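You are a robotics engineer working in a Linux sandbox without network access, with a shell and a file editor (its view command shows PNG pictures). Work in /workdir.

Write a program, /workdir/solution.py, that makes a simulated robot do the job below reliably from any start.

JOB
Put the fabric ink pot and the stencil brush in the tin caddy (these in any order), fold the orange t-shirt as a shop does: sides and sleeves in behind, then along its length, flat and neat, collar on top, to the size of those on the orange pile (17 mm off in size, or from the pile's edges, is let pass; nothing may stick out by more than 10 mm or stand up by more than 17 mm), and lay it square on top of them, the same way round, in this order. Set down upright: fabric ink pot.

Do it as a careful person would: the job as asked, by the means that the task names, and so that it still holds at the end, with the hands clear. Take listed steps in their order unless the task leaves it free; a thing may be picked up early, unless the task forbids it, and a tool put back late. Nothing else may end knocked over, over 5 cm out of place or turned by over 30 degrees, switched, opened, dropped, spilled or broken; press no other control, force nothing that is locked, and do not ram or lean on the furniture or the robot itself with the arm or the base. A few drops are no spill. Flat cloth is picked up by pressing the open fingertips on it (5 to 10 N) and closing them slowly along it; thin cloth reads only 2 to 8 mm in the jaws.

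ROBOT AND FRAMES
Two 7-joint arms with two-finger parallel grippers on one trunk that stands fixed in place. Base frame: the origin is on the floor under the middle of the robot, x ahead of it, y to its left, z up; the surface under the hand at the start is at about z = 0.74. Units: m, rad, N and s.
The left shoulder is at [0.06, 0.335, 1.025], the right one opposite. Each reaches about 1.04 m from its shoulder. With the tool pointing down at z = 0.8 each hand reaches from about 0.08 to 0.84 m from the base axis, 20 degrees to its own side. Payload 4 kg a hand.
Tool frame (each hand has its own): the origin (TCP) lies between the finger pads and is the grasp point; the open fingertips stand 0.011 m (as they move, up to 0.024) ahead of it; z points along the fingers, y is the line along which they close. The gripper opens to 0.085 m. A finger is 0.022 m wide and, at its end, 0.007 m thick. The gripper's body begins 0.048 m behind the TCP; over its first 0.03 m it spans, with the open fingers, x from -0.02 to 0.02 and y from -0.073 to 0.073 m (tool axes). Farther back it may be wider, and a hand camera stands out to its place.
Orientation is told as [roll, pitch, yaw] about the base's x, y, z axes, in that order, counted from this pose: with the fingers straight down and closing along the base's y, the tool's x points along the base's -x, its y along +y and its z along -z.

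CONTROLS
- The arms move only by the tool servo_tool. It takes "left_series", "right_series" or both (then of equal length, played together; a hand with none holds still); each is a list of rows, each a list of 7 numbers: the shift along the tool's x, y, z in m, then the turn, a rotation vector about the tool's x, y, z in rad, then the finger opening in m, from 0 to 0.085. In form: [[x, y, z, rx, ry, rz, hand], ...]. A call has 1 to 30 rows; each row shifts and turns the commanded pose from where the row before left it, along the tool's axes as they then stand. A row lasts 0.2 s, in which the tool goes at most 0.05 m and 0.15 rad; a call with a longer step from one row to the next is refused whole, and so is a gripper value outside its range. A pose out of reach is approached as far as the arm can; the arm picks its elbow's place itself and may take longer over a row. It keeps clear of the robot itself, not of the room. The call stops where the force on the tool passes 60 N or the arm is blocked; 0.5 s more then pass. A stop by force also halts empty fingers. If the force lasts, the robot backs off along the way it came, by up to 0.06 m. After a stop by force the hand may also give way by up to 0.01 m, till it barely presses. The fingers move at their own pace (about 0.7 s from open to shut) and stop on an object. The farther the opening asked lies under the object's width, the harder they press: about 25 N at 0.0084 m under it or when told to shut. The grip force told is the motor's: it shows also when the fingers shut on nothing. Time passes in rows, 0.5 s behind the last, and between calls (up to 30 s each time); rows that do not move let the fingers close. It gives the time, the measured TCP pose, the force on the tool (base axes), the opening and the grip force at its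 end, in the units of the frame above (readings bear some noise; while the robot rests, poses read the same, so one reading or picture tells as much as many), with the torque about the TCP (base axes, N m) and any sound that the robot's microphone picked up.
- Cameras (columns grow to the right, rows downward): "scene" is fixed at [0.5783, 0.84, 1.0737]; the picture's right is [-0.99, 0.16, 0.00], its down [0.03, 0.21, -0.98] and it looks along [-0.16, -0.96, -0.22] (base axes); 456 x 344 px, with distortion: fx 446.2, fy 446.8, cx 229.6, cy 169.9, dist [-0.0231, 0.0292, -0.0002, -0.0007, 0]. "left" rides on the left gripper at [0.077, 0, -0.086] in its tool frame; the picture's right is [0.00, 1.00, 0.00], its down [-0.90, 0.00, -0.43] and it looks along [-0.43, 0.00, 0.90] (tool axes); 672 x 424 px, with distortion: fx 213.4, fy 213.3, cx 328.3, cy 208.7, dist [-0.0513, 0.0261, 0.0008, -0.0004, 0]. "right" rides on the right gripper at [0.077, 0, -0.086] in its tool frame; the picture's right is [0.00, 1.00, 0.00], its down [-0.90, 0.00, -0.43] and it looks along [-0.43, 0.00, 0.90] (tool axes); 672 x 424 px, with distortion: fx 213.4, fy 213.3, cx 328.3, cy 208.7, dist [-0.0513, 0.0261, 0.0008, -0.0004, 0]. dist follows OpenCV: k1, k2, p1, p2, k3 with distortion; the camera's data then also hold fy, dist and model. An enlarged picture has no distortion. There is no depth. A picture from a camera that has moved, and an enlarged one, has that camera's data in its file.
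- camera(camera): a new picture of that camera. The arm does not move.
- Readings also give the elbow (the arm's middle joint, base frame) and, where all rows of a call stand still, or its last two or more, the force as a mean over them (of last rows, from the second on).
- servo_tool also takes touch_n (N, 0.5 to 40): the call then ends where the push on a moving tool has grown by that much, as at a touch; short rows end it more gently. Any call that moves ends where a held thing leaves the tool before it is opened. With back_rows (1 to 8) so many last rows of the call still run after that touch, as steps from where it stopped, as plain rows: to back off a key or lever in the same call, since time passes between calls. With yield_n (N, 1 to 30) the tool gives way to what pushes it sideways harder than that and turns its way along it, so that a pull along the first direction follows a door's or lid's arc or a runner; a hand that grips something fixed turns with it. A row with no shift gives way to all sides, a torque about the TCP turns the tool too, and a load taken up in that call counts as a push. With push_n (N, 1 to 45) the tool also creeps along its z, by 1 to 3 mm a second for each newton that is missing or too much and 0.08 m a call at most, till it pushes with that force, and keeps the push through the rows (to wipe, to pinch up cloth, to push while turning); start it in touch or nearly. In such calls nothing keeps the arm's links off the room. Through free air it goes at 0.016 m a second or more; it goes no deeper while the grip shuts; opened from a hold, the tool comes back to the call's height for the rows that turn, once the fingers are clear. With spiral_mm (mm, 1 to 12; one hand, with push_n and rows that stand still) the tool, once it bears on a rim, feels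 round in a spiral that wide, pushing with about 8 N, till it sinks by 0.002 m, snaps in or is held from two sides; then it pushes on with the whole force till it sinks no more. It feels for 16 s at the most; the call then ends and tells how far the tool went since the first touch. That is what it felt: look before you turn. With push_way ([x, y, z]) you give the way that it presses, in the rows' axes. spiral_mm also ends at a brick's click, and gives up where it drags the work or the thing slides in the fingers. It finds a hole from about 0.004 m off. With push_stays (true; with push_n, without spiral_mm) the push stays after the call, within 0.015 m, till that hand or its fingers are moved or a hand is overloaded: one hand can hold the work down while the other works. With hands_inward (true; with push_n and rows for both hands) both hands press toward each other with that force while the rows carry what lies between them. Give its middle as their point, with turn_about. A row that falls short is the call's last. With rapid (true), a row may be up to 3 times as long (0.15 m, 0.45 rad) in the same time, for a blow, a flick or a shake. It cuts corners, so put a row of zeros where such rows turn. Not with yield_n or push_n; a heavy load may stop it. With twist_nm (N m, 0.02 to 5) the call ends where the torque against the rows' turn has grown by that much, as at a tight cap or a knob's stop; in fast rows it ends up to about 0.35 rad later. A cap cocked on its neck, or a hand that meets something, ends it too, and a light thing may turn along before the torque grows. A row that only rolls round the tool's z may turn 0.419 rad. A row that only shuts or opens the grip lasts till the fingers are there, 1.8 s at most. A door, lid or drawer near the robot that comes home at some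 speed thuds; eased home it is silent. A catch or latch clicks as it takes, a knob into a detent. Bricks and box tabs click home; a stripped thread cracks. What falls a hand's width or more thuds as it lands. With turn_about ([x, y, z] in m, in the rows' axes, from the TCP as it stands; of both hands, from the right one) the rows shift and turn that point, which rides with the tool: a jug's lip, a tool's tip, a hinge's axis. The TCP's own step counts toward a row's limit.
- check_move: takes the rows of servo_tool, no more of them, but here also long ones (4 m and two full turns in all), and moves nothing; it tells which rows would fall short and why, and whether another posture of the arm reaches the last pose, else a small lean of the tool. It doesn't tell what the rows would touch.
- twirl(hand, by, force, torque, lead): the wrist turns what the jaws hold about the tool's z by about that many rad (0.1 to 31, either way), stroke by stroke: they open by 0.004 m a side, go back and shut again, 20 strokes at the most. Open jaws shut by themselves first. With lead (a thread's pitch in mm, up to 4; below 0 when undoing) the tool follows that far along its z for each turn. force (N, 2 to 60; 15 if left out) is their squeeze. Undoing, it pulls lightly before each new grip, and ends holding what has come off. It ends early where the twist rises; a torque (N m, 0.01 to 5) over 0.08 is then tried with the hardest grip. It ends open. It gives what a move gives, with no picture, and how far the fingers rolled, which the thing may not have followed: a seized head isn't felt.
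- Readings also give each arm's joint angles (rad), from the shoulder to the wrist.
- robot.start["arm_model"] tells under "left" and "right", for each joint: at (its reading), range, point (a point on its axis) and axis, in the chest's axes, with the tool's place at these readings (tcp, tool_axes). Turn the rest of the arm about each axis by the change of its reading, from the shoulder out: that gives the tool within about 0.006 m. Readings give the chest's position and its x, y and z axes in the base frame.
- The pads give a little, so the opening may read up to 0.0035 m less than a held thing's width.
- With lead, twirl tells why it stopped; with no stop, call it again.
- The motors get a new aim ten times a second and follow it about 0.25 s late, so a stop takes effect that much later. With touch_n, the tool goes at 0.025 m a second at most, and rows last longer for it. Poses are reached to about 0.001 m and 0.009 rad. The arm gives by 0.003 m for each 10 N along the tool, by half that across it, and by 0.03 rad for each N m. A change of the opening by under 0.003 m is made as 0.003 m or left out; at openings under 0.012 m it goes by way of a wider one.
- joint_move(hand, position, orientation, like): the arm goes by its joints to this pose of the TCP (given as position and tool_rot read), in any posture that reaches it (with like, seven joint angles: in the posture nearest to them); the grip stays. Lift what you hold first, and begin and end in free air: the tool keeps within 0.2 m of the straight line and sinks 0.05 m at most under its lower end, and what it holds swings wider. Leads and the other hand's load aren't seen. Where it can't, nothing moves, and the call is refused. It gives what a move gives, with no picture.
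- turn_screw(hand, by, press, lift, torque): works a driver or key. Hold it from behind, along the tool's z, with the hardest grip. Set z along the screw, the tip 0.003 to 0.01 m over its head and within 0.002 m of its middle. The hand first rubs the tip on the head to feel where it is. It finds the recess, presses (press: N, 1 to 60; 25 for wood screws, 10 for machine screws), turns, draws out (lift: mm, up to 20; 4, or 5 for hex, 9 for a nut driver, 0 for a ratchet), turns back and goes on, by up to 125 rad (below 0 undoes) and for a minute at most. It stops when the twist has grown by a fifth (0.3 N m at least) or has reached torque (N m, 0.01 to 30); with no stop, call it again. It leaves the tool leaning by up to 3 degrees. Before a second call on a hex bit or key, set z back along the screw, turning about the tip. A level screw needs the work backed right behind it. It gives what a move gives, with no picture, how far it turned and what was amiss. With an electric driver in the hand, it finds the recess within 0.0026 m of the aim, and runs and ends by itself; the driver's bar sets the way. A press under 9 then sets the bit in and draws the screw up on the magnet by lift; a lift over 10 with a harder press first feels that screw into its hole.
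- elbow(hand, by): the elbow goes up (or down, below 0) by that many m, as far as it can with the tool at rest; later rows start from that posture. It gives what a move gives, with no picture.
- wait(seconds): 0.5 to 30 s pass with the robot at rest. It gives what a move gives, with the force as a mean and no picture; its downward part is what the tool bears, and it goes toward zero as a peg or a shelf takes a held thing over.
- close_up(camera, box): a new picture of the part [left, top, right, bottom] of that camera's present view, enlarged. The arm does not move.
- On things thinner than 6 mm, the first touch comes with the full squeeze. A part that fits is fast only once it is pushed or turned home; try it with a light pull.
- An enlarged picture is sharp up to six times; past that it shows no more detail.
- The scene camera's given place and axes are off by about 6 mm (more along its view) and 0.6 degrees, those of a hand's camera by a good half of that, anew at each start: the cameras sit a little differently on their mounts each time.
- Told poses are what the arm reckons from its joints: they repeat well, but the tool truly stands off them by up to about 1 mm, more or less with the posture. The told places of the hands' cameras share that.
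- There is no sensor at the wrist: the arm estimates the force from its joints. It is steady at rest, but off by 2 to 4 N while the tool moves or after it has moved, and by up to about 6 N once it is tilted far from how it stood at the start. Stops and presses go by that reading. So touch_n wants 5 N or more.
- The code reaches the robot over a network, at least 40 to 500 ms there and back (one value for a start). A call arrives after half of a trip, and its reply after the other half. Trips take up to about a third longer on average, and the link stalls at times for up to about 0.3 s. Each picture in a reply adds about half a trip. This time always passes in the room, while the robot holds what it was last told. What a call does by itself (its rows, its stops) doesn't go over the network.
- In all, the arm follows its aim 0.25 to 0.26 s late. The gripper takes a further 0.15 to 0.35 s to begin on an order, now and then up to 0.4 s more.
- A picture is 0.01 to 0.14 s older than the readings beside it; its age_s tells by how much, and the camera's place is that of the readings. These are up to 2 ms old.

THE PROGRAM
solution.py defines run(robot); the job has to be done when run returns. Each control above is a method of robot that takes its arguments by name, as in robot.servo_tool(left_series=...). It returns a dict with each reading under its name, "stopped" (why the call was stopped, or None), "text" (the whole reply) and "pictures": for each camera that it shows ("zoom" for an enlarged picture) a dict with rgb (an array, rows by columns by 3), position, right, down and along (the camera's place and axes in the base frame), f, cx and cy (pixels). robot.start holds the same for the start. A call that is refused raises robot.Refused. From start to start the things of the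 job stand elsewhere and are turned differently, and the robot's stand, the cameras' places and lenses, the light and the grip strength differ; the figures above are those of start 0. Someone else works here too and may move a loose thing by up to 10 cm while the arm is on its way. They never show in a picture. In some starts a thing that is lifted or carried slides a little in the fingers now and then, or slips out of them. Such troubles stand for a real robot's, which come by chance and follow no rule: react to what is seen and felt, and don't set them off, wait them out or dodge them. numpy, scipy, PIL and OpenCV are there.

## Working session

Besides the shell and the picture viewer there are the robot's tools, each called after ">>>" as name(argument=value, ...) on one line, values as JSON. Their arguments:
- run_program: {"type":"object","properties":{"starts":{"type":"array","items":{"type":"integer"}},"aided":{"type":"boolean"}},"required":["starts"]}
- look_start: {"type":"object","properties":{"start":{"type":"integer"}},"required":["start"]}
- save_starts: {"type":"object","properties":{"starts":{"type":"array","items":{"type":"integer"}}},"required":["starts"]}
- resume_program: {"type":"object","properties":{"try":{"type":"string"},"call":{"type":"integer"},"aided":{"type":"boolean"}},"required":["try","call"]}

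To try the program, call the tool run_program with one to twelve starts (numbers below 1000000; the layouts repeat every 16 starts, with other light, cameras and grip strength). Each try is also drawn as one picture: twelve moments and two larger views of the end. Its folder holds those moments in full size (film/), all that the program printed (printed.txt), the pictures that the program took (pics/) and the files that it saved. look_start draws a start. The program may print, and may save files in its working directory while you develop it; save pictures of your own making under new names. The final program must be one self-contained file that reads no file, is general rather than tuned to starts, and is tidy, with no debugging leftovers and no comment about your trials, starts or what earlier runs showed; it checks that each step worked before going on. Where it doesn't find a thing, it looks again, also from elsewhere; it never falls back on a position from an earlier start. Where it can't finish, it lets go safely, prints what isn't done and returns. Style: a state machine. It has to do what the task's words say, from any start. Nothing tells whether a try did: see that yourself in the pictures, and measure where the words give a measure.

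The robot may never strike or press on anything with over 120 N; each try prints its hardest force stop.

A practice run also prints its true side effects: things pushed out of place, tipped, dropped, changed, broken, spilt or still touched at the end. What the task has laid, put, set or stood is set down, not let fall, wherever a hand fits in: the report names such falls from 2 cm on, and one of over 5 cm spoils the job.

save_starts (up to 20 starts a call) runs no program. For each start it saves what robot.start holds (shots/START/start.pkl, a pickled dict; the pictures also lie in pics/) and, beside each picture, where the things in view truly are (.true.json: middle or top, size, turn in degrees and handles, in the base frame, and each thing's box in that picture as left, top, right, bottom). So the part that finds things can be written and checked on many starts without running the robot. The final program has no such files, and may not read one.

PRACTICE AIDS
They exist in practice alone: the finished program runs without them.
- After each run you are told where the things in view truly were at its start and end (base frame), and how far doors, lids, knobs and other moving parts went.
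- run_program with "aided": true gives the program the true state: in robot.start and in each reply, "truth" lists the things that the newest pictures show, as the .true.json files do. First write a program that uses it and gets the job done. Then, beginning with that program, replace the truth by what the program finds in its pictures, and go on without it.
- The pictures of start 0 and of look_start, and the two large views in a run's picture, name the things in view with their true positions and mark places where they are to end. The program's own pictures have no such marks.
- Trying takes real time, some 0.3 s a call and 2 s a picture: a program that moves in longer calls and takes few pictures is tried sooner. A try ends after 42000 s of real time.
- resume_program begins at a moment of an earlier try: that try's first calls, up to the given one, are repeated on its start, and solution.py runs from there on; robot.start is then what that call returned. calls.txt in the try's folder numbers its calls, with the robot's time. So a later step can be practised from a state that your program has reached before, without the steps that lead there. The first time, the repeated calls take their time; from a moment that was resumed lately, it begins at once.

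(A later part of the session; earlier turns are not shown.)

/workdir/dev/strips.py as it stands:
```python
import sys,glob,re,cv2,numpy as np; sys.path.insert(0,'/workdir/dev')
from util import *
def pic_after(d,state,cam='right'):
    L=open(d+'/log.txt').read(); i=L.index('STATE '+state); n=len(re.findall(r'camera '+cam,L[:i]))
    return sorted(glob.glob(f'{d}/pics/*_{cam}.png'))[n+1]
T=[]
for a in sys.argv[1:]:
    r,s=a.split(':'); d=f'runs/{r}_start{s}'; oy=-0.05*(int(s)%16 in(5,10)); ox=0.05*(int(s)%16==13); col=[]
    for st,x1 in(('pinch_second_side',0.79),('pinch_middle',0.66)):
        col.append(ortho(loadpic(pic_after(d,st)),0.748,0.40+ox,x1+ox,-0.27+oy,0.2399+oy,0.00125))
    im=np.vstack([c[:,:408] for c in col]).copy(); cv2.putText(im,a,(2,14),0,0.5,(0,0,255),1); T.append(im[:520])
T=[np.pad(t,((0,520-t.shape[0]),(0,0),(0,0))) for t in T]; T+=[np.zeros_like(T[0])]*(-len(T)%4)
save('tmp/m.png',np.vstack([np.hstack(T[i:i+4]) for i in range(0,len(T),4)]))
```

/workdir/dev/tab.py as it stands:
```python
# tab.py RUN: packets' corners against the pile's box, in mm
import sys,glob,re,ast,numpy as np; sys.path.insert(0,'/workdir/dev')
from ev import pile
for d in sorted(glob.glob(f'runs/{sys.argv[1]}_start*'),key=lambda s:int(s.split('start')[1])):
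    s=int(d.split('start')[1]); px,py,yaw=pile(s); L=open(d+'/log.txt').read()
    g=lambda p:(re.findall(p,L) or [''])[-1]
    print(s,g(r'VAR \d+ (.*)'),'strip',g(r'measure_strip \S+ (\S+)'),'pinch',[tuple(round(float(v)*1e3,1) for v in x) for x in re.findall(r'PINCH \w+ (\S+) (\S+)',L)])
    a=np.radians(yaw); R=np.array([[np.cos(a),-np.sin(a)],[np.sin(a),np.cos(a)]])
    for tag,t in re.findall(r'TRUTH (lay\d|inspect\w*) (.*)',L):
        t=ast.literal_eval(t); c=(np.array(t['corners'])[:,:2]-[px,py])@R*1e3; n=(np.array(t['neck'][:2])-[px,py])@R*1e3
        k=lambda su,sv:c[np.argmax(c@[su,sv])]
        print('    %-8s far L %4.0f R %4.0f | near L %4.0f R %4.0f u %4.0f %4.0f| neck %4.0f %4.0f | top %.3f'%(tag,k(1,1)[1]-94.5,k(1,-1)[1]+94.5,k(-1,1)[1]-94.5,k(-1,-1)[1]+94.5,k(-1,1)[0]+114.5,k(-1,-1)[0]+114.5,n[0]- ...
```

>>> run_program(starts=[0,1,2,3,4,5,6,7,8,10,11,14], aided=true)

```text
start 0: the program ran to its end; ended at 282 s after 123 calls; force stops 0; side effects: none; picture: runs/022_start0/film.png
truly, at the start (base frame, m): fabric ink pot middle [0.51, -0.214, 0.766], turned -98.0 degrees; tin caddy top [0.735, -0.365, 0.743], turned -90.0 degrees; stencil brush middle [0.545, 0.254, 0.787], turned -113.0 degrees; orange t-shirt middle [0.646, -0.005, 0.742], its own corners (two of the hem, then the upper outer ends) [[0.415, 0.161, 0.742], [0.415, -0.172, 0.742], [0.761, -0.258, 0.743], [0.761, 0.247, 0.743]], the middle of its top edge [0.849, -0.005, 0.742], 100% lying open; folded orange t-shirt middle [0.536, -0.36, 0.771], turned -89.0 degrees; folded orange t-shirt middle [0.535, -0.368, 0.75], turned -91.0 degrees; tin caddy middle [0.735, -0.365, 0.755], turned -90.0 degrees
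truly, at the end (base frame, m): fabric ink pot middle [0.756, -0.398, 0.77], turned 171.0 degrees; tin caddy top [0.735, -0.365, 0.743], turned -90.0 degrees; stencil brush middle [0.761, -0.326, 0.791], turned -162.0 degrees; orange t-shirt middle [0.53, -0.36, 0.794], its own corners (two of the hem, then the upper outer ends) [[0.602, -0.29, 0.787], [0.601, -0.403, 0.791], [0.598, -0.343, 0.797], [0.588, -0.361, 0.787]], the middle of its top edge [0.649, -0.363, 0.783], 33% lying open; folded orange t-shirt middle [0.536, -0.36, 0.771], turned -89.0 degrees; folded orange t-shirt middle [0.535, -0.368, 0.75], turned -91.0 degrees; tin caddy middle [0.735, -0.365, 0.755], turned -90.0 degrees
inspect: the t-shirt stands out over the pile
Not done: lay it square on the pile.

start 1: the program ran to its end; ended at 285 s after 123 calls; force stops 0; side effects: none; picture: runs/022_start1/film.png
truly, at the start (base frame, m): fabric ink pot middle [0.573, -0.209, 0.766], turned -89.0 degrees; tin caddy top [0.735, -0.365, 0.743], turned -90.0 degrees; stencil brush middle [0.595, 0.273, 0.787], turned -57.0 degrees; orange t-shirt middle [0.646, -0.005, 0.742], its own corners (two of the hem, then the upper outer ends) [[0.415, 0.161, 0.742], [0.415, -0.172, 0.742], [0.761, -0.258, 0.743], [0.761, 0.247, 0.743]], the middle of its top edge [0.849, -0.005, 0.742], 100% lying open; folded orange t-shirt middle [0.536, -0.36, 0.771], turned -89.0 degrees; folded orange t-shirt middle [0.535, -0.368, 0.75], turned -91.0 degrees; checked napkin middle [0.607, 0.469, 0.76], its own corners [[0.706, 0.527, 0.741], [0.653, 0.406, 0.741], [0.652, 0.416, 0.756], [0.493, 0.545, 0.741]], 28% lying open; tin caddy middle [0.735, -0.365, 0.755], turned -90.0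 degrees
truly, at the end (base frame, m): fabric ink pot middle [0.752, -0.394, 0.77], turned 177.0 degrees; tin caddy top [0.735, -0.365, 0.743], turned -90.0 degrees; stencil brush middle [0.758, -0.324, 0.791], turned -104.0 degrees; orange t-shirt middle [0.524, -0.353, 0.791], its own corners (two of the hem, then the upper outer ends) [[0.605, -0.286, 0.789], [0.61, -0.411, 0.789], [0.571, -0.349, 0.788], [0.601, -0.309, 0.789]], the middle of its top edge [0.643, -0.358, 0.783], 33% lying open; folded orange t-shirt middle [0.536, -0.36, 0.771], turned -89.0 degrees; folded orange t-shirt middle [0.535, -0.368, 0.75], turned -91.0 degrees; tin caddy middle [0.735, -0.365, 0.755], turned -90.0 degrees
inspect: the t-shirt stands out over the pile
Not done: lay it square on the pile.

start 2: the program ran to its end; ended at 282 s after 123 calls; force stops 0; side effects: none; picture: runs/022_start2/film.png
truly, at the start (base frame, m): fabric ink pot middle [0.564, -0.206, 0.766], turned -87.0 degrees; tin caddy top [0.735, -0.365, 0.743], turned -90.0 degrees; stencil brush middle [0.5, 0.181, 0.787], turned -96.0 degrees; orange t-shirt middle [0.646, -0.005, 0.742], its own corners (two of the hem, then the upper outer ends) [[0.415, 0.162, 0.742], [0.415, -0.171, 0.742], [0.761, -0.257, 0.743], [0.761, 0.247, 0.743]], the middle of its top edge [0.849, -0.005, 0.742], 100% lying open; folded orange t-shirt middle [0.536, -0.36, 0.771], turned -89.0 degrees; folded orange t-shirt middle [0.535, -0.368, 0.75], turned -91.0 degrees; tin caddy middle [0.735, -0.365, 0.755], turned -90.0 degrees
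truly, at the end (base frame, m): fabric ink pot middle [0.756, -0.398, 0.77], turned -178.0 degrees; tin caddy top [0.735, -0.365, 0.743], turned -90.0 degrees; stencil brush middle [0.759, -0.327, 0.791], turned -146.0 degrees; orange t-shirt middle [0.521, -0.353, 0.793], its own corners (two of the hem, then the upper outer ends) [[0.552, -0.275, 0.743], [0.605, -0.381, 0.797], [0.572, -0.325, 0.8], [0.577, -0.333, 0.794]], the middle of its top edge [0.64, -0.361, 0.783], 32% lying open; folded orange t-shirt middle [0.536, -0.36, 0.771], turned -89.0 degrees; folded orange t-shirt middle [0.535, -0.368, 0.75], turned -91.0 degrees; tin caddy middle [0.735, -0.365, 0.755], turned -90.0 degrees; checked napkin middle [0.607, 0.469, 0.76], its own corners [[0.706, 0.527, 0.741], [0.652, 0.406, 0.741], [0.652, 0.416, 0.756], [0.493, 0.545, 0.741]], 28% lying open
inspect: the t-shirt stands out over the pile
Not done: lay it square on the pile.

start 3: the program ran to its end; ended at 307 s after 140 calls; force stops 0; side effects: none; picture: runs/022_start3/film.png
truly, at the start (base frame, m): fabric ink pot middle [0.559, -0.208, 0.766], turned -77.0 degrees; tin caddy top [0.735, -0.365, 0.743], turned -90.0 degrees; stencil brush middle [0.562, 0.296, 0.752], turned 133.0 degrees; orange t-shirt middle [0.646, -0.005, 0.742], its own corners (two of the hem, then the upper outer ends) [[0.415, 0.162, 0.742], [0.415, -0.171, 0.742], [0.761, -0.257, 0.743], [0.761, 0.247, 0.743]], the middle of its top edge [0.849, -0.005, 0.742], 100% lying open; folded orange t-shirt middle [0.536, -0.36, 0.771], turned -89.0 degrees; folded orange t-shirt middle [0.535, -0.368, 0.75], turned -91.0 degrees; tin caddy middle [0.735, -0.365, 0.755], turned -90.0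 degrees; checked napkin middle [0.607, 0.469, 0.76], its own corners [[0.706, 0.527, 0.741], [0.652, 0.406, 0.741], [0.652, 0.416, 0.756], [0.493, 0.545, 0.741]], 28% lying open
truly, at the end (base frame, m): fabric ink pot middle [0.763, -0.402, 0.77], turned -167.0 degrees; tin caddy top [0.735, -0.365, 0.743], turned -90.0 degrees; stencil brush middle [0.735, -0.332, 0.756], turned 129.0 degrees; orange t-shirt middle [0.529, -0.353, 0.793], its own corners (two of the hem, then the upper outer ends) [[0.602, -0.274, 0.786], [0.614, -0.434, 0.784], [0.585, -0.338, 0.792], [0.57, -0.346, 0.787]], the middle of its top edge [0.65, -0.343, 0.783], 34% lying open; folded orange t-shirt middle [0.536, -0.36, 0.771], turned -89.0 degrees; folded orange t-shirt middle [0.535, -0.368, 0.75], turned -91.0 degrees; tin caddy middle [0.735, -0.365, 0.755], turned -90.0 degrees
inspect: the t-shirt stands out over the pile
Not done: lay it square on the pile.

start 4: the program ran to its end; ended at 265 s after 122 calls; force stops 0; side effects: none; picture: runs/022_start4/film.png
truly, at the start (base frame, m): fabric ink pot middle [0.505, -0.214, 0.766], turned -80.0 degrees; tin caddy top [0.735, -0.365, 0.743], turned -90.0 degrees; stencil brush middle [0.465, 0.197, 0.787], turned -119.0 degrees; orange t-shirt middle [0.646, -0.005, 0.742], its own corners (two of the hem, then the upper outer ends) [[0.415, 0.161, 0.742], [0.415, -0.172, 0.742], [0.761, -0.258, 0.743], [0.761, 0.247, 0.743]], the middle of its top edge [0.849, -0.005, 0.742], 100% lying open; folded orange t-shirt middle [0.536, -0.36, 0.771], turned -89.0 degrees; folded orange t-shirt middle [0.535, -0.368, 0.75], turned -91.0 degrees; tin caddy middle [0.735, -0.365, 0.755],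 turned -90.0 degrees
truly, at the end (base frame, m): fabric ink pot middle [0.752, -0.398, 0.77], turned -171.0 degrees; tin caddy top [0.735, -0.365, 0.743], turned -90.0 degrees; stencil brush middle [0.762, -0.327, 0.791], turned -171.0 degrees; orange t-shirt middle [0.525, -0.36, 0.795], its own corners (two of the hem, then the upper outer ends) [[0.601, -0.304, 0.786], [0.596, -0.405, 0.788], [0.586, -0.341, 0.793], [0.574, -0.354, 0.797]], the middle of its top edge [0.645, -0.361, 0.783], 33% lying open; folded orange t-shirt middle [0.536, -0.36, 0.771], turned -89.0 degrees; folded orange t-shirt middle [0.535, -0.368, 0.75], turned -91.0 degrees; tin caddy middle [0.735, -0.365, 0.755], turned -90.0 degrees
The job is done.

start 5: the program ran to its end; ended at 257 s after 95 calls; force stops 0; side effects: none; picture: runs/022_start5/film.png
truly, at the start (base frame, m): fabric ink pot middle [0.499, -0.257, 0.766], turned -91.0 degrees; tin caddy top [0.735, -0.415, 0.743], turned -90.0 degrees; stencil brush middle [0.542, 0.18, 0.787], turned -120.0 degrees; orange t-shirt middle [0.646, -0.055, 0.742], its own corners (two of the hem, then the upper outer ends) [[0.415, 0.111, 0.742], [0.415, -0.222, 0.742], [0.761, -0.308, 0.743], [0.761, 0.197, 0.743]], the middle of its top edge [0.849, -0.055, 0.742], 100% lying open; folded orange t-shirt middle [0.536, -0.41, 0.771], turned -89.0 degrees; folded orange t-shirt middle [0.535, -0.418, 0.75], turned -91.0 degrees; tin caddy middle [0.735, -0.415, 0.755], turned -90.0 degrees
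truly, at the end (base frame, m): fabric ink pot middle [0.759, -0.446, 0.77], turned 179.0 degrees; tin caddy top [0.735, -0.415, 0.743], turned -90.0 degrees; stencil brush middle [0.761, -0.378, 0.791], turned -168.0 degrees; orange t-shirt middle [0.532, -0.045, 0.75], its own corners (two of the hem, then the upper outer ends) [[0.493, -0.252, 0.742], [0.581, -0.229, 0.743], [0.521, 0.067, 0.745], [0.574, 0.044, 0.741]], the middle of its top edge [0.553, 0.13, 0.742], 49% lying open; folded orange t-shirt middle [0.536, -0.41, 0.771], turned -89.0 degrees; folded orange t-shirt middle [0.535, -0.418, 0.75], turned -91.0 degrees; tin caddy middle [0.735, -0.415, 0.755], turned -90.0 degrees
pinch_middle: the fingers do not catch all the layers of the cloth
Not done: fold the t-shirt; lay it square on the pile.

start 6: the program ran to its end; ended at 308 s after 123 calls; force stops 0; side effects: none; picture: runs/022_start6/film.png
truly, at the start (base frame, m): fabric ink pot middle [0.48, -0.205, 0.766], turned -82.0 degrees; tin caddy top [0.735, -0.365, 0.743], turned -90.0 degrees; stencil brush middle [0.587, 0.258, 0.787], turned -116.0 degrees; orange t-shirt middle [0.646, -0.005, 0.742], its own corners (two of the hem, then the upper outer ends) [[0.415, 0.162, 0.742], [0.415, -0.171, 0.742], [0.761, -0.257, 0.743], [0.761, 0.247, 0.743]], the middle of its top edge [0.849, -0.005, 0.742], 100% lying open; folded orange t-shirt middle [0.536, -0.36, 0.771], turned -89.0 degrees; folded orange t-shirt middle [0.535, -0.368, 0.75], turned -91.0 degrees; tin caddy middle [0.735, -0.365, 0.755], turned -90.0 degrees; checked napkin middle [0.607, 0.469, 0.76], its own corners [[0.706, 0.527, 0.741], [0.652, 0.406, 0.741], [0.652, 0.416,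 0.756], [0.493, 0.545, 0.741]], 28% lying open
truly, at the end (base frame, m): fabric ink pot middle [0.756, -0.397, 0.77], turned -173.0 degrees; tin caddy top [0.735, -0.365, 0.743], turned -90.0 degrees; stencil brush middle [0.758, -0.327, 0.791], turned -164.0 degrees; orange t-shirt middle [0.523, -0.354, 0.792], its own corners (two of the hem, then the upper outer ends) [[0.537, -0.259, 0.744], [0.601, -0.398, 0.788], [0.597, -0.339, 0.783], [0.59, -0.299, 0.782]], the middle of its top edge [0.65, -0.372, 0.783], 35% lying open; folded orange t-shirt middle [0.536, -0.36, 0.771], turned -89.0 degrees; folded orange t-shirt middle [0.535, -0.368, 0.75], turned -91.0 degrees; tin caddy middle [0.735, -0.365, 0.755], turned -90.0 degrees; checked napkin middle [0.607, 0.469, 0.76], its own corners [[0.706, 0.527, 0.741], [0.652, 0.406, 0.741], [0.652, 0.416, 0.756], [0.493, 0.545, 0.741]], 28% lying open
inspect: the t-shirt stands out over the pile
Not done: lay it square on the pile.

start 7: the program ran to its end; ended at 273 s after 123 calls; force stops 0; side effects: none; picture: runs/022_start7/film.png
truly, at the start (base frame, m): fabric ink pot middle [0.479, -0.207, 0.766], turned -101.0 degrees; tin caddy top [0.735, -0.365, 0.743], turned -90.0 degrees; stencil brush middle [0.573, 0.186, 0.787], turned -126.0 degrees; orange t-shirt middle [0.646, -0.005, 0.742], its own corners (two of the hem, then the upper outer ends) [[0.415, 0.161, 0.742], [0.415, -0.172, 0.742], [0.761, -0.258, 0.743], [0.761, 0.247, 0.743]], the middle of its top edge [0.849, -0.005, 0.742], 100% lying open; folded orange t-shirt middle [0.536, -0.36, 0.771], turned -89.0 degrees; folded orange t-shirt middle [0.535, -0.368, 0.75], turned -91.0 degrees;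 tin caddy middle [0.735, -0.365, 0.755], turned -90.0 degrees; checked napkin middle [0.607, 0.469, 0.76], its own corners [[0.706, 0.527, 0.741], [0.653, 0.406, 0.741], [0.652, 0.416, 0.756], [0.493, 0.545, 0.741]], 28% lying open
truly, at the end (base frame, m): fabric ink pot middle [0.754, -0.396, 0.77], turned 170.0 degrees; tin caddy top [0.735, -0.365, 0.743], turned -90.0 degrees; stencil brush middle [0.759, -0.325, 0.791], turned -172.0 degrees; orange t-shirt middle [0.532, -0.359, 0.795], its own corners (two of the hem, then the upper outer ends) [[0.611, -0.297, 0.789], [0.604, -0.435, 0.788], [0.587, -0.352, 0.795], [0.582, -0.358, 0.787]], the middle of its top edge [0.65, -0.362, 0.782], 32% lying open; folded orange t-shirt middle [0.536, -0.36, 0.771], turned -89.0 degrees; folded orange t-shirt middle [0.535, -0.368, 0.75], turned -91.0 degrees; tin caddy middle [0.735, -0.365, 0.755], turned -90.0 degrees
inspect: the t-shirt stands out over the pile
Not done: lay it square on the pile.

start 8: the program ran to its end; ended at 334 s after 139 calls; force stops 0; side effects: none; picture: runs/022_start8/film.png
truly, at the start (base frame, m): fabric ink pot middle [0.526, -0.217, 0.766], turned -81.0 degrees; tin caddy top [0.735, -0.365, 0.743], turned -90.0 degrees; stencil brush middle [0.608, 0.306, 0.752], turned 137.0 degrees; orange t-shirt middle [0.646, -0.005, 0.742], its own corners (two of the hem, then the upper outer ends) [[0.415, 0.161, 0.742], [0.415, -0.172, 0.742], [0.761, -0.258, 0.743], [0.761, 0.247, 0.743]], the middle of its top edge [0.849, -0.005, 0.742], 100% lying open; folded orange t-shirt middle [0.53, -0.359, 0.771], turned -90.0 degrees; folded orange t-shirt middle [0.528, -0.368, 0.75], turned -93.0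 degrees; tin caddy middle [0.735, -0.365, 0.755], turned -90.0 degrees
truly, at the end (base frame, m): fabric ink pot middle [0.753, -0.398, 0.77], turned -171.0 degrees; tin caddy top [0.735, -0.365, 0.743], turned -90.0 degrees; stencil brush middle [0.733, -0.328, 0.756], turned 128.0 degrees; orange t-shirt middle [0.513, -0.356, 0.796], its own corners (two of the hem, then the upper outer ends) [[0.592, -0.323, 0.789], [0.594, -0.393, 0.797], [0.561, -0.328, 0.798], [0.548, -0.347, 0.792]], the middle of its top edge [0.629, -0.361, 0.783], 31% lying open; folded orange t-shirt middle [0.53, -0.359, 0.771], turned -90.0 degrees; folded orange t-shirt middle [0.528, -0.368, 0.75], turned -93.0 degrees; tin caddy middle [0.735, -0.365, 0.755], turned -90.0 degrees; checked napkin middle [0.607, 0.469, 0.76], its own corners [[0.706, 0.527, 0.741], [0.653, 0.406, 0.741], [0.652, 0.416, 0.756], [0.493, 0.545, 0.741]], 28% lying open
The job is done.

start 10: the program ran to its end; ended at 299 s after 123 calls; force stops 0; side effects: none; picture: runs/022_start10/film.png
truly, at the start (base frame, m): fabric ink pot middle [0.493, -0.269, 0.766], turned -91.0 degrees; tin caddy top [0.735, -0.415, 0.743], turned -90.0 degrees; stencil brush middle [0.478, 0.168, 0.787], turned -58.0 degrees; orange t-shirt middle [0.646, -0.055, 0.742], its own corners (two of the hem, then the upper outer ends) [[0.415, 0.112, 0.742], [0.415, -0.221, 0.742], [0.761, -0.307, 0.743], [0.761, 0.197, 0.743]], the middle of its top edge [0.849, -0.055, 0.742], 100% lying open; folded orange t-shirt middle [0.536, -0.41, 0.771], turned -89.0 degrees; folded orange t-shirt middle [0.535, -0.418, 0.75], turned -91.0 degrees; tin caddy middle [0.735, -0.415, 0.755],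 turned -90.0 degrees
truly, at the end (base frame, m): fabric ink pot middle [0.753, -0.449, 0.77], turned 178.0 degrees; tin caddy top [0.735, -0.415, 0.743], turned -90.0 degrees; stencil brush middle [0.759, -0.379, 0.791], turned -108.0 degrees; orange t-shirt middle [0.522, -0.41, 0.794], its own corners (two of the hem, then the upper outer ends) [[0.601, -0.345, 0.787], [0.604, -0.457, 0.792], [0.57, -0.4, 0.803], [0.571, -0.41, 0.791]], the middle of its top edge [0.643, -0.411, 0.783], 32% lying open; folded orange t-shirt middle [0.536, -0.41, 0.771], turned -89.0 degrees; folded orange t-shirt middle [0.535, -0.418, 0.75], turned -91.0 degrees; tin caddy middle [0.735, -0.415, 0.755], turned -90.0 degrees; checked napkin middle [0.607, 0.419, 0.76], its own corners [[0.706, 0.477, 0.741], [0.652, 0.356, 0.741], [0.652, 0.366, 0.756], [0.493, 0.495, 0.741]], 28% lying open
inspect: the t-shirt stands out over the pile
Not done: lay it square on the pile.

start 11: the program ran to its end; ended at 253 s after 123 calls; force stops 0; side effects: none; picture: runs/022_start11/film.png
truly, at the start (base frame, m): fabric ink pot middle [0.54, -0.206, 0.766], turned -71.0 degrees; tin caddy top [0.735, -0.365, 0.743], turned -90.0 degrees; stencil brush middle [0.565, 0.238, 0.787], turned -105.0 degrees; orange t-shirt middle [0.646, -0.005, 0.742], its own corners (two of the hem, then the upper outer ends) [[0.415, 0.161, 0.742], [0.415, -0.172, 0.742], [0.761, -0.258, 0.743], [0.761, 0.247, 0.743]], the middle of its top edge [0.849, -0.005, 0.742], 100% lying open; folded orange t-shirt middle [0.536, -0.36, 0.771], turned -89.0 degrees; folded orange t-shirt middle [0.535, -0.368, 0.75], turned -91.0 degrees; tin caddy middle [0.735, -0.365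, 0.755], turned -90.0 degrees; checked napkin middle [0.607, 0.469, 0.76], its own corners [[0.706, 0.527, 0.741], [0.653, 0.406, 0.741], [0.652, 0.416, 0.756], [0.493, 0.545, 0.741]], 28% lying open
truly, at the end (base frame, m): fabric ink pot middle [0.754, -0.396, 0.77], turned -163.0 degrees; tin caddy top [0.735, -0.365, 0.743], turned -90.0 degrees; stencil brush middle [0.759, -0.326, 0.791], turned -154.0 degrees; orange t-shirt middle [0.529, -0.358, 0.792], its own corners (two of the hem, then the upper outer ends) [[0.617, -0.282, 0.787], [0.61, -0.416, 0.788], [0.596, -0.344, 0.792], [0.588, -0.339, 0.787]], the middle of its top edge [0.649, -0.361, 0.783], 34% lying open; folded orange t-shirt middle [0.536, -0.36, 0.771], turned -89.0 degrees; folded orange t-shirt middle [0.535, -0.368, 0.75], turned -91.0 degrees; tin caddy middle [0.735, -0.365, 0.755], turned -90.0 degrees; checked napkin middle [0.607, 0.469, 0.76], its own corners [[0.706, 0.527, 0.741], [0.653, 0.406, 0.741], [0.652, 0.416, 0.756], [0.493, 0.545, 0.741]], 28% lying open
inspect: the t-shirt stands out over the pile
Not done: lay it square on the pile.

start 14: the program ran to its end; ended at 334 s after 140 calls; force stops 0; side effects: none; picture: runs/022_start14/film.png
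truly, at the start (base frame, m): fabric ink pot middle [0.481, -0.212, 0.766], turned -94.0 degrees; tin caddy top [0.735, -0.365, 0.743], turned -90.0 degrees; stencil brush middle [0.523, 0.214, 0.752], turned 153.0 degrees; orange t-shirt middle [0.646, -0.005, 0.742], its own corners (two of the hem, then the upper outer ends) [[0.415, 0.161, 0.742], [0.415, -0.172, 0.742], [0.761, -0.258, 0.743], [0.761, 0.247, 0.743]], the middle of its top edge [0.849, -0.005, 0.742], 100% lying open; folded orange t-shirt middle [0.536, -0.36, 0.771], turned -89.0 degrees; folded orange t-shirt middle [0.535, -0.368, 0.75], turned -91.0 degrees; tin caddy middle [0.735, -0.365, 0.755], turned -90.0 degrees
truly, at the end (base frame, m): fabric ink pot middle [0.762, -0.401, 0.77], turned 178.0 degrees; tin caddy top [0.735, -0.365, 0.743], turned -90.0 degrees; stencil brush middle [0.735, -0.33, 0.756], turned 128.0 degrees; orange t-shirt middle [0.527, -0.35, 0.795], its own corners (two of the hem, then the upper outer ends) [[0.596, -0.285, 0.785], [0.591, -0.39, 0.795], [0.587, -0.326, 0.791], [0.575, -0.351, 0.79]], the middle of its top edge [0.653, -0.346, 0.781], 33% lying open; folded orange t-shirt middle [0.536, -0.36, 0.771], turned -89.0 degrees; folded orange t-shirt middle [0.535, -0.368, 0.75], turned -91.0 degrees; tin caddy middle [0.735, -0.365, 0.755], turned -90.0 degrees; checked napkin middle [0.607, 0.469, 0.76], its own corners [[0.706, 0.527, 0.741], [0.653, 0.406, 0.741], [0.652, 0.416, 0.756], [0.493, 0.545, 0.741]], 28% lying open
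inspect: the t-shirt stands out over the pile
Not done: lay it square on the pile.
```

```bash
cd /workdir; cat > dev/trk.py <<'E'
import sys,glob,re,ast,numpy as np
D=sorted(glob.glob(f'runs/{sys.argv[1]}_start*'),key=lambda d:(re.findall(r'VAR \d+ (.*)',open(d+'/log.txt').read()) or [''])[0])
for d in D:
    L=open(d+'/log.txt').read(); R=re.findall(r'TRACK (\S+) (\[\[.*?\]\]) (\[\[.*?\]\]) (\[\[.*?\]\])',L)
    print(d[-8:],re.findall(r'VAR \d+ (.*)',L),re.findall(r'measure_strip \S+ (\S+)',L),re.findall(r'PINCH pinch_middle (\S+) (\S+)',L),L.count("{'push_n': 8}"))
    if not R: continue
    if d==D[0]: print('        ',' '.join('%7s'%r[0][:7] for r in R))
    O=np.array([ast.literal_eval(r[1]) for r in R]); N=np.array([ast.literal_eval(r[2]) for r in R])
    for n,a in (('slvR v',O[:,2,1]),('slvL v',O[:,3,1]),('hemL v',O[:,0,1]),('hemR v',O[:,1,1]),('neck v',N[:,0,1])): print('  ',n,' '.join('%7d'%x for x in a))
E
python3 dev/trk.py 022; python3 dev/tab.py 022; python3 dev/ev.py 022
```

```text
2_start3 ['(0.0, 0)'] ['0.4350x0.1946'] [('0.008', '0.0072')] 1
         pinched  up0.12  up0.18 up0.235  up0.27 up0.295    over dn0.218  dn0.19 dn0.163 dn0.123 dn0.083 dn0.043  dn0.02
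   slvR v      43      43      20      15      15      15      14      16      14      17      17      18      20      23
   slvL v     -35     -18      14      11      11      13      14      15      14      13      15      15      15      15
   hemL v      74      82      85      84      84      83      80      82      82      85      85      86      85      86
   hemR v     -46     -38     -51     -63     -65     -62     -60     -59     -58     -59     -72     -74     -76     -74
   neck v      16      12      24      26      26      25      24      25      25      26      25      24      17      16
2_start1 ['(0.0, 0)'] ['0.4306x0.1936'] [('0.0068', '0.0068')] 1
   slvR v      37      47       5       6       4       1       2       2       1       5       5       6       7      10
   slvL v     -38     -13      27      29      34      40      46      48      46      46      49      49      47      49
   hemL v      62      77      70      68      68      70      71      72      72      72      74      75      74      72
   hemR v     -53     -45     -46     -48     -46     -46     -43     -42     -46     -47     -47     -48     -55     -53
   neck v      -8      -5       6       8       7       6       6       5       4       5       4       3      -3      -1
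_start11 ['(0.0, 0)'] ['0.4379x0.1954'] [('0.0068', '0.0072')] 1
   slvR v      38      44      13      25      24      18      14      16      15      13      12      12      13      16
   slvL v     -37     -21      18      16      15      19      24      23      22      23      21      21      21      21
   hemL v      59      65      62      69      71      75      79      78      75      72      74      76      75      77
   hemR v     -44     -47     -59     -52     -49     -49     -46     -47     -49     -52     -52     -53     -55     -57
   neck v      -9      -4      10       4       1      -1      -1      -2       0      -5      -6      -6      -4      -3
2_start4 ['(0.02, 0)'] ['0.4381x0.1920'] [('0.0068', '0.0077')] 1
   slvR v      34      45      25      30      31      27      21      21      23      17      21      21      20      19
   slvL v     -43     -21      13      15      17      19      15      15      19      11      10      10       9       7
   hemL v      60      67      55      52      54      57      54      54      57      58      61      61      58      56
   hemR v     -46     -37     -45     -29     -28     -24     -24     -21     -25     -31     -37     -39     -41     -45
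   neck v      -5       1       1       7       7      10       7       8       9       6       3      -2      -2      -2
2_start7 ['(0.02, 0)'] ['0.4324x0.1967'] [('0.0065', '0.0068')] 1
   slvR v      32      34      19      28      24      18      14      15      15      12      13      13      12       9
   slvL v     -47     -35       2       8       9       8      11      12       7       7       8       8       6       3
   hemL v      54      59      60      68      68      64      67      67      67      69      68      68      66      62
   hemR v     -58     -52     -57     -55     -55     -52     -52     -49     -53     -53     -55     -56     -72     -75
   neck v      -3      -3      -1       2       3       9       8      10       6       3       3       1      -2      -4
_start10 ['(0.02, 0)'] ['0.4389x0.1971'] [('0.0068', '0.0068')] 1
   slvR v      35      45      36      32      30      25      21      22      23      19      13      11      12      12
   slvL v     -40     -25      13      14      13      10       9      10      11       8       7       7       5       2
   hemL v      58      70      66      60      59      56      54      54      60      62      67      68      67      67
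   hemR v     -50     -53     -51     -37     -35     -31     -31     -30     -35     -34     -35     -37     -45     -45
   neck v      -5      -3       4      11      10      11       8      10       8       6       7       7      -2       0
2_start6 ['(0.02, 15)'] ['0.4380x0.1911'] [('0.0064', '0.0068')] 1
   slvR v      36      42      31      35      34      29      28      27      26      20      22      22      21      21
   slvL v     -26      -9      33      32      34      35      44      43      44      47      64      65      62      61
   hemL v      70      86     106      93      98     102     108      99     107     115     104     101     105     103
   hemR v     -51     -38     -33     -20     -22     -24     -24     -23     -27     -26     -30     -31     -37     -38
   neck v     -14      -7      -6      -1      -2      -6      -5      -6      -8      -9     -10     -12     -14     -14
2_start2 ['(0.02, 15)'] ['0.4366x0.1937'] [('0.0083', '0.0077')] 1
   slvR v      34      48      40      40      39      33      32      32      32      31      36      37      35      35
   slvL v     -31      -4      25      25      24      22      23      23      22      22      25      26      25      27
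   hemL v      72      81     112     103     103      98      90      92      99     104      97      87      86      86
   hemR v     -45     -37     -22     -14     -15     -17     -17     -14     -16     -15     -16     -17     -22     -21
   neck v     -11      -2       4      16      14      10       9      10      10       6       4       2      -1      -2
2_start0 ['(0.02, 15)'] ['0.4350x0.1950'] [('0.0065', '0.0072')] 1
   slvR v      28      32      22      30      29      26      27      28      24      23      21      19      17      18
   slvL v     -37     -24       0       5       4       6       7       8       7       5       5       3       2       0
   hemL v      48      58      53      64      66      70      70      71      67      65      66      66      68      71
   hemR v     -49     -56     -38     -32     -33     -32     -29     -28     -32     -34     -36     -38     -41     -41
   neck v      -4      -1      -4       0       1      -2       1       2      -1      -2      -4      -4      -5      -4
2_start8 ['(0.036, 0)'] ['0.4345x0.1903'] [('0.0082', '0.0071')] 1
   slvR v      34      43      51      35      32      29      26      29      29      31      29      30      30      30
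   slvL v     -40     -25       4      13      11       8       8      11       8      17      22      22      14      12
   hemL v      73      69      43      39      36      31      28      32      31      33      37      39      39      35
   hemR v     -45     -53     -24      -9      -8     -11      -8      -6     -12     -13     -21     -26     -31     -35
   neck v      -5      -9       3      16      14      11       7       6       3      -3      -3       4      -3      -3
2_start5 ['(0.036, 0)'] ['0.4253x0.1803'] [] 6
_start14 ['(0.036, 0)'] ['0.4388x0.1908'] [('0.0064', '0.0068')] 1
   slvR v      40      51      38      28      28      30      30      31      30      35      34      35      34      33
   slvL v     -40     -21      15      15      15      14      19      18      14      11      12      11       9       9
   hemL v      60      68      73      58      57      60      58      59      63      64      68      73      74      74
   hemR v     -44     -36     -27     -14     -15     -10     -11      -9     -13     -15     -19     -24     -30     -31
   neck v      10      16      17       2      -1       7       5       9      13      18      13      13      12      12
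0 (0.02, 15) strip 0.4350x0.1950 pinch [(5.0, 5.0), (4.7, 4.3), (6.5, 7.2)]
    inspect  far L   16 R  -19 | near L    4 R    0 u   14    4| neck   -2   -5 | top 0.817
1 (0.0, 0) strip 0.4306x0.1936 pinch [(3.7, 5.1), (4.1, 5.1), (6.8, 6.8)]
    inspect  far L   18 R   -3 | near L    6 R   -3 u    1    3| neck   -7    0 | top 0.818
2 (0.02, 15) strip 0.4366x0.1937 pinch [(5.3, 5.3), (4.1, 4.8), (8.3, 7.7)]
    inspect  far L   14 R   -6 | near L    6 R   -6 u    1    7| neck  -11   -3 | top 0.817
3 (0.0, 0) strip 0.4350x0.1946 pinch [(4.0, 4.0), (4.8, 4.0), (8.0, 7.2)]
    inspect  far L   26 R   -0 | near L    0 R    1 u    4   12| neck   -0   15 | top 0.813
4 (0.02, 0) strip 0.4381x0.1920 pinch [(4.8, 4.0), (5.3, 4.8), (6.8, 7.7)]
    inspect  far L   18 R  -16 | near L   -1 R   -3 u    7   -0| neck   -6   -3 | top 0.816
5 (0.036, 0) strip 0.4253x0.1803 pinch [(4.8, 3.2), (4.0, 3.6)]
6 (0.02, 15) strip 0.4380x0.1911 pinch [(4.4, 5.2), (4.0, 4.0), (6.4, 6.8)]
    inspect  far L   -0 R  -16 | near L    8 R   -3 u    2    4| neck   -1  -14 | top 0.825
7 (0.02, 0) strip 0.4324x0.1967 pinch [(4.4, 4.7), (4.4, 3.9), (6.5, 6.8)]
    inspect  far L   10 R  -14 | near L   -2 R    4 u   10    5| neck   -1   -4 | top 0.816
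8 (0.036, 0) strip 0.4345x0.1903 pinch [(5.1, 4.8), (4.4, 3.7), (8.2, 7.1)]
    inspect  far L    8 R   -6 | near L    6 R   -2 u    5    1| neck  -16   -2 | top 0.819
10 (0.02, 0) strip 0.4389x0.1971 pinch [(4.3, 4.9), (4.3, 4.3), (6.8, 6.8)]
    inspect  far L   10 R   -6 | near L   -1 R   -6 u    5    3| neck   -8   -3 | top 0.815
11 (0.0, 0) strip 0.4379x0.1954 pinch [(3.6, 4.4), (4.8, 4.8), (6.8, 7.2)]
    inspect  far L   26 R  -22 | near L    5 R   -3 u   13    3| neck   -2   -3 | top 0.816
14 (0.036, 0) strip 0.4388x0.1908 pinch [(4.0, 4.8), (4.0, 4.4), (6.4, 6.8)]
    inspect  far L   27 R   -0 | near L   -4 R   -2 u    5   14| neck    3   12 | top 0.818
```

View /workdir/tmp/m.png

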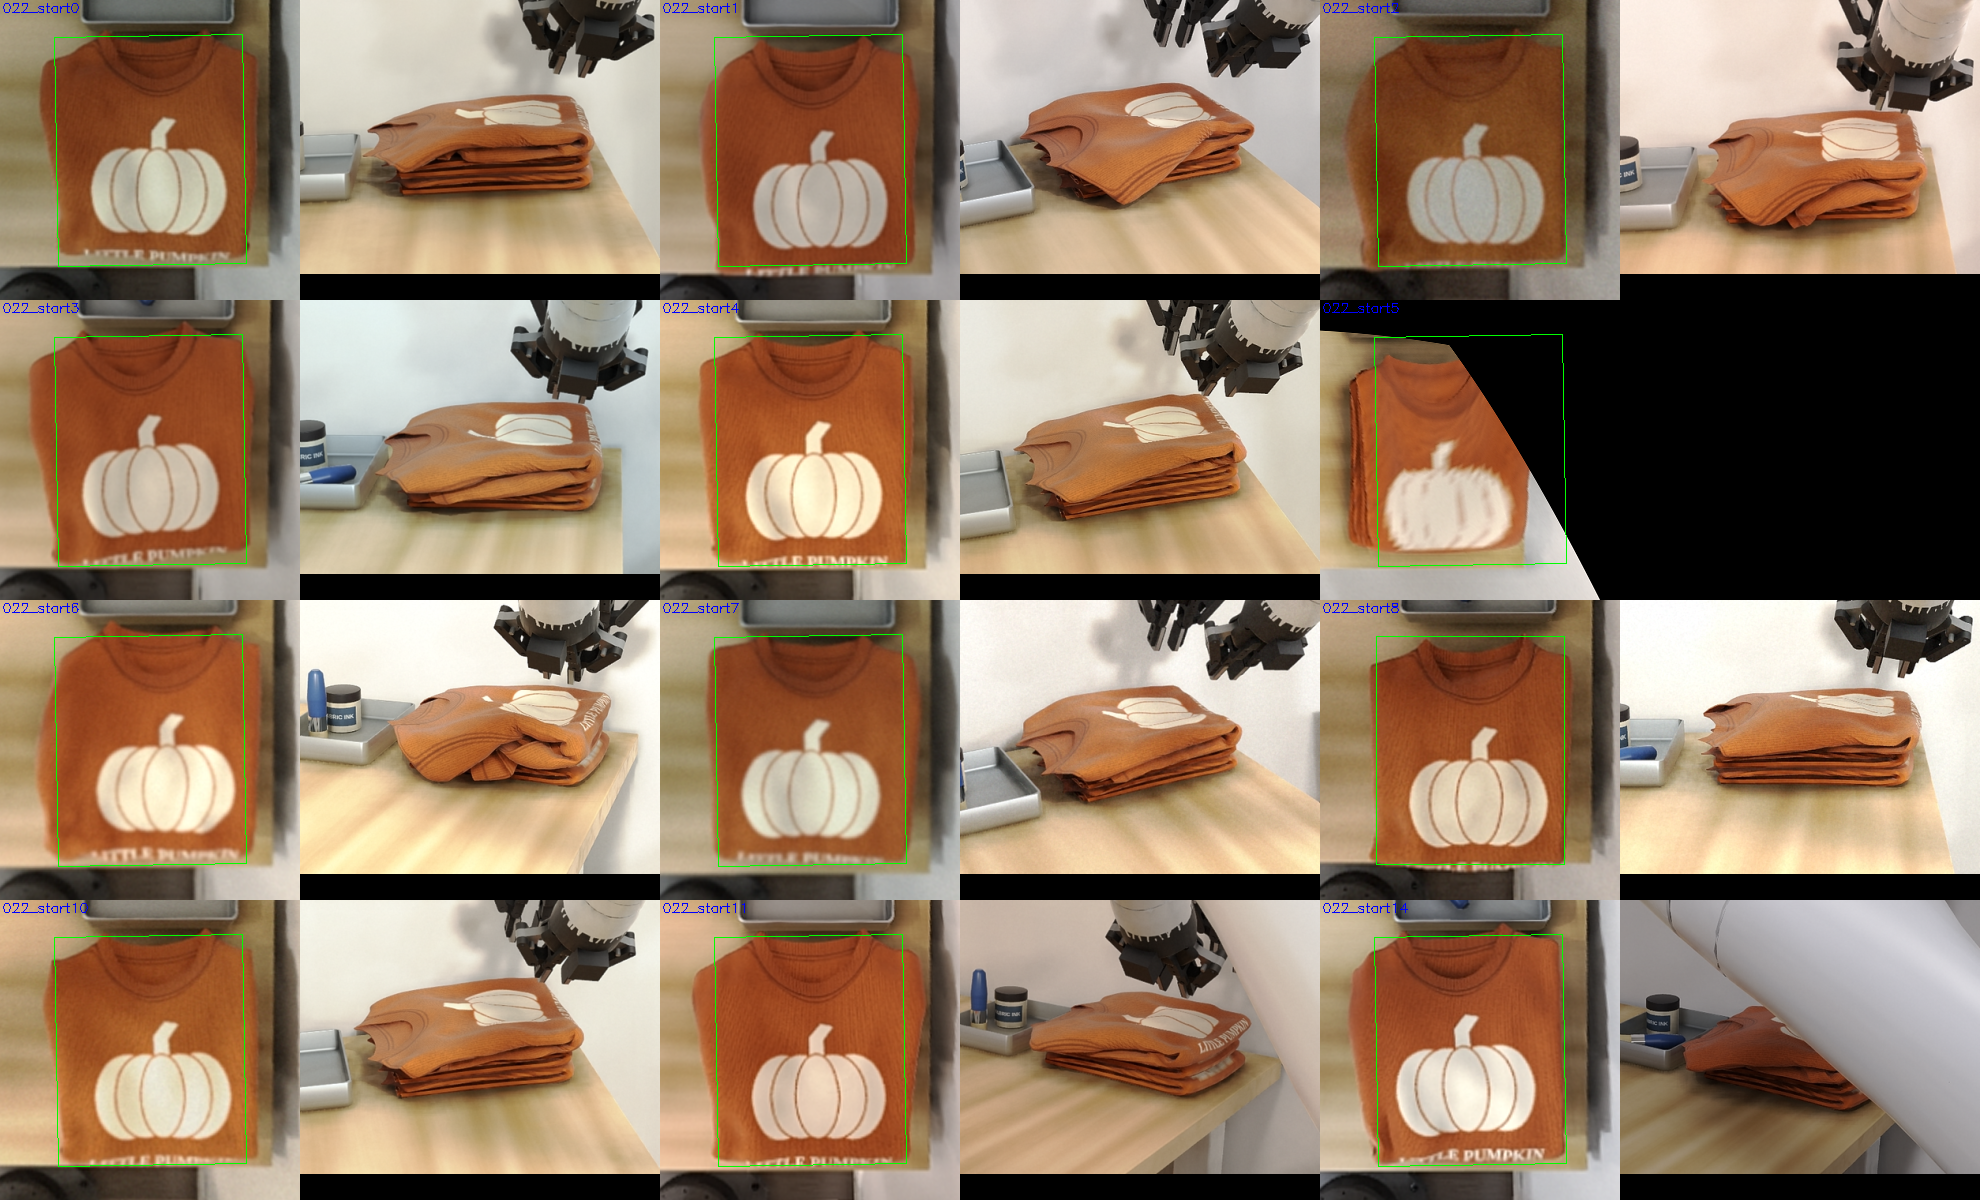

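```bash
cd /workdir
grep -h "TRACK" runs/022_start10/log.txt | cut -c1-150 | head -8; grep -h "TRACK" runs/022_start1/log.txt | cut -c1-150 | head -5; grep -A22 "STATE pinch_middle" runs/022_start5/log.txt | cut -c1-170 | head -5;  grep -A2 "push_n" runs/022_start5/log.txt | tail -23 | cut -c1-110; python3 dev/strips.py 022:5 022:1 022:6 022:2 022:8 022:10
```

```text
    TRACK pinched [[-182, 58, 2], [-175, -50, 2], [116, 35, 6], [120, -40, 1]] [[200, -5, 2]] [[-172, -100, 14], [190, -99, 15], [177, 99, 10], [-177,
    TRACK up0.12 [[-112, 70, 2], [-113, -53, 1], [50, 45, 8], [37, -25, 2]] [[137, -3, 5]] [[123, -96, 10], [125, 101, 1], [-108, 116, 6], [-116, -95,
    TRACK up0.18 [[-15, 66, 2], [-24, -51, 2], [-12, 36, 45], [-25, 13, 32]] [[66, 4, 10]] [[59, -87, 2], [77, 102, 18], [-39, 98, 12], [-39, -88, 9]]
    TRACK up0.235 [[-12, 60, 56], [5, -37, 52], [-17, 32, 100], [-36, 14, 88]] [[10, 11, 31]] [[42, -77, 47], [75, 88, 71], [-37, 93, 67], [-25, -67, 
    TRACK up0.27 [[-10, 59, 91], [10, -35, 87], [-16, 30, 134], [-34, 13, 123]] [[13, 10, 67]] [[46, -76, 83], [77, 88, 108], [-35, 94, 101], [-20, -6
    TRACK up0.295 [[-3, 56, 114], [14, -31, 111], [-15, 25, 156], [-32, 10, 147]] [[19, 11, 92]] [[76, 91, 133], [-29, 94, 123], [-15, -67, 251], [47,
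    TRACK over [[112, 54, 110], [139, -31, 107], [103, 21, 151], [90, 9, 144]] [[140, 8, 89]] [[193, 93, 129], [89, 93, 118], [114, -78, 306], [170, -
    TRACK dn0.218 [[118, 54, 80], [142, -30, 77], [107, 22, 121], [94, 10, 113]] [[145, 10, 59]] [[196, 94, 101], [94, 93, 88], [114, -78, 275], [174,
    TRACK pinched [[-179, 62, 2], [-177, -53, 2], [113, 37, 5], [123, -38, 1]] [[198, -8, 2]] [[-173, -104, 13], [185, -103, 15], [174, 96, 13], [-173
    TRACK up0.12 [[-109, 77, 2], [-117, -45, 2], [51, 47, 7], [42, -13, 2]] [[141, -5, 2]] [[125, -99, 10], [132, 101, 1], [-105, 122, 7], [-119, -92,
    TRACK up0.18 [[-4, 70, 9], [-28, -46, 2], [-23, 5, 35], [-2, 27, 20]] [[71, 6, 2]] [[66, -91, 5], [69, 116, 17], [-43, 99, 18], [-55, -79, 11]]
    TRACK up0.235 [[-10, 68, 63], [3, -48, 52], [-27, 6, 91], [-12, 29, 76]] [[20, 8, 33]] [[34, -89, 45], [69, 101, 69], [-45, 101, 73], [-45, -69, 6
    TRACK up0.27 [[-7, 68, 96], [7, -46, 86], [-23, 4, 123], [-9, 34, 108]] [[23, 7, 68]] [[36, -90, 80], [73, 99, 104], [-40, 102, 105], [-39, -68, 9
STATE pinch_middle call=76 real=928
  [77] t=196.2 servo_tool   
       r [ 0.4577 -0.0602  0.987 ] F [0.9, 0.5, -0.3] w 0.0848 el [ 0.21 -0.25  1.41] q [ 0.5  0.4 -0.2  1.6  0.1  1.1 -0.7]
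  [78] t=196.2 camera right  
    TRUTH pinch_middle {'corners': [[0.633, -0.255, 0.745], [0.609, 0.137, 0.765], [0.423, 0.132, 0.749], [0.451, -0.282, 0.743]], 'top_z': 0.777, 'own_corners': [[0.509,
  [74] t=182.3 servo_tool  {'push_n': 7} 
       l [0.6127 0.1302 0.7666] F [-0.8, -0.3, 7.8] w 0.004 el [0.41 0.28 1.26] q [ 0.2  1.  -0.4  1.3  0.4  0
       r [ 0.6248 -0.2455  0.7665] F [-1.6, 1.0, 6.8] w 0.0036 el [ 0.4  -0.36  1.27] q [-0.1  1.  -0.4  1.4  
--
  [84] t=224.4 servo_tool  {'push_n': 8} 
       l [ 0.4528 -0.0685  0.7671] F [-0.9, -0.9, 10.3] w 0.002 el [0.33 0.1  1.25] q [ 0.7  1.  -0.6  1.8  1.
       r [ 0.5891 -0.0573  0.768 ] F [-1.0, 1.5, 8.3] w 0.0032 el [ 0.36 -0.21  1.29] q [ 0.4  0.9 -0.2  1.5  
  [85] t=232.1 servo_tool  {'push_n': 8} 
       l [ 0.4548 -0.0663  0.7616] F [1.2, -1.2, 2.6] w 0.06 el [0.33 0.1  1.25] q [ 0.7  1.  -0.6  1.8  1.7  
       r [ 0.5894 -0.0581  0.7622] F [-1.0, 0.8, 8.3] w 0.0604 el [ 0.36 -0.21  1.29] q [ 0.4  0.9 -0.2  1.5  
--
  [87] t=238.6 servo_tool  {'push_n': 8} 
       l [ 0.4514 -0.0684  0.7673] F [0.3, -2.3, 8.3] w 0.0036 el [0.33 0.1  1.25] q [ 0.7  1.  -0.6  1.8  1.7
       r [ 0.588  -0.0575  0.7675] F [1.1, 2.4, 8.4] w 0.0052 el [ 0.36 -0.21  1.29] q [ 0.4  0.9 -0.2  1.5  0
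  [88] t=241.9 servo_tool  {'push_n': 8} 
       l [ 0.4532 -0.0676  0.7617] F [1.0, -2.0, 6.7] w 0.066 el [0.33 0.1  1.25] q [ 0.7  1.  -0.6  1.8  1.7 
  [89] t=243.7 servo_tool   
--
  [90] t=248.1 servo_tool  {'push_n': 8} 
       l [ 0.4518 -0.0671  0.7673] F [1.0, 0.2, 10.8] w 0.0044 el [0.32 0.1  1.25] q [ 0.7  1.  -0.6  1.8  1.7
  [91] t=250.6 servo_tool  {'push_n': 8} 
       l [ 0.4519 -0.0656  0.7606] F [-0.5, 2.0, 5.5] w 0.0732 el [0.33 0.1  1.25] q [ 0.7  1.  -0.6  1.8  1.7
  [92] t=252.2 wait   
```

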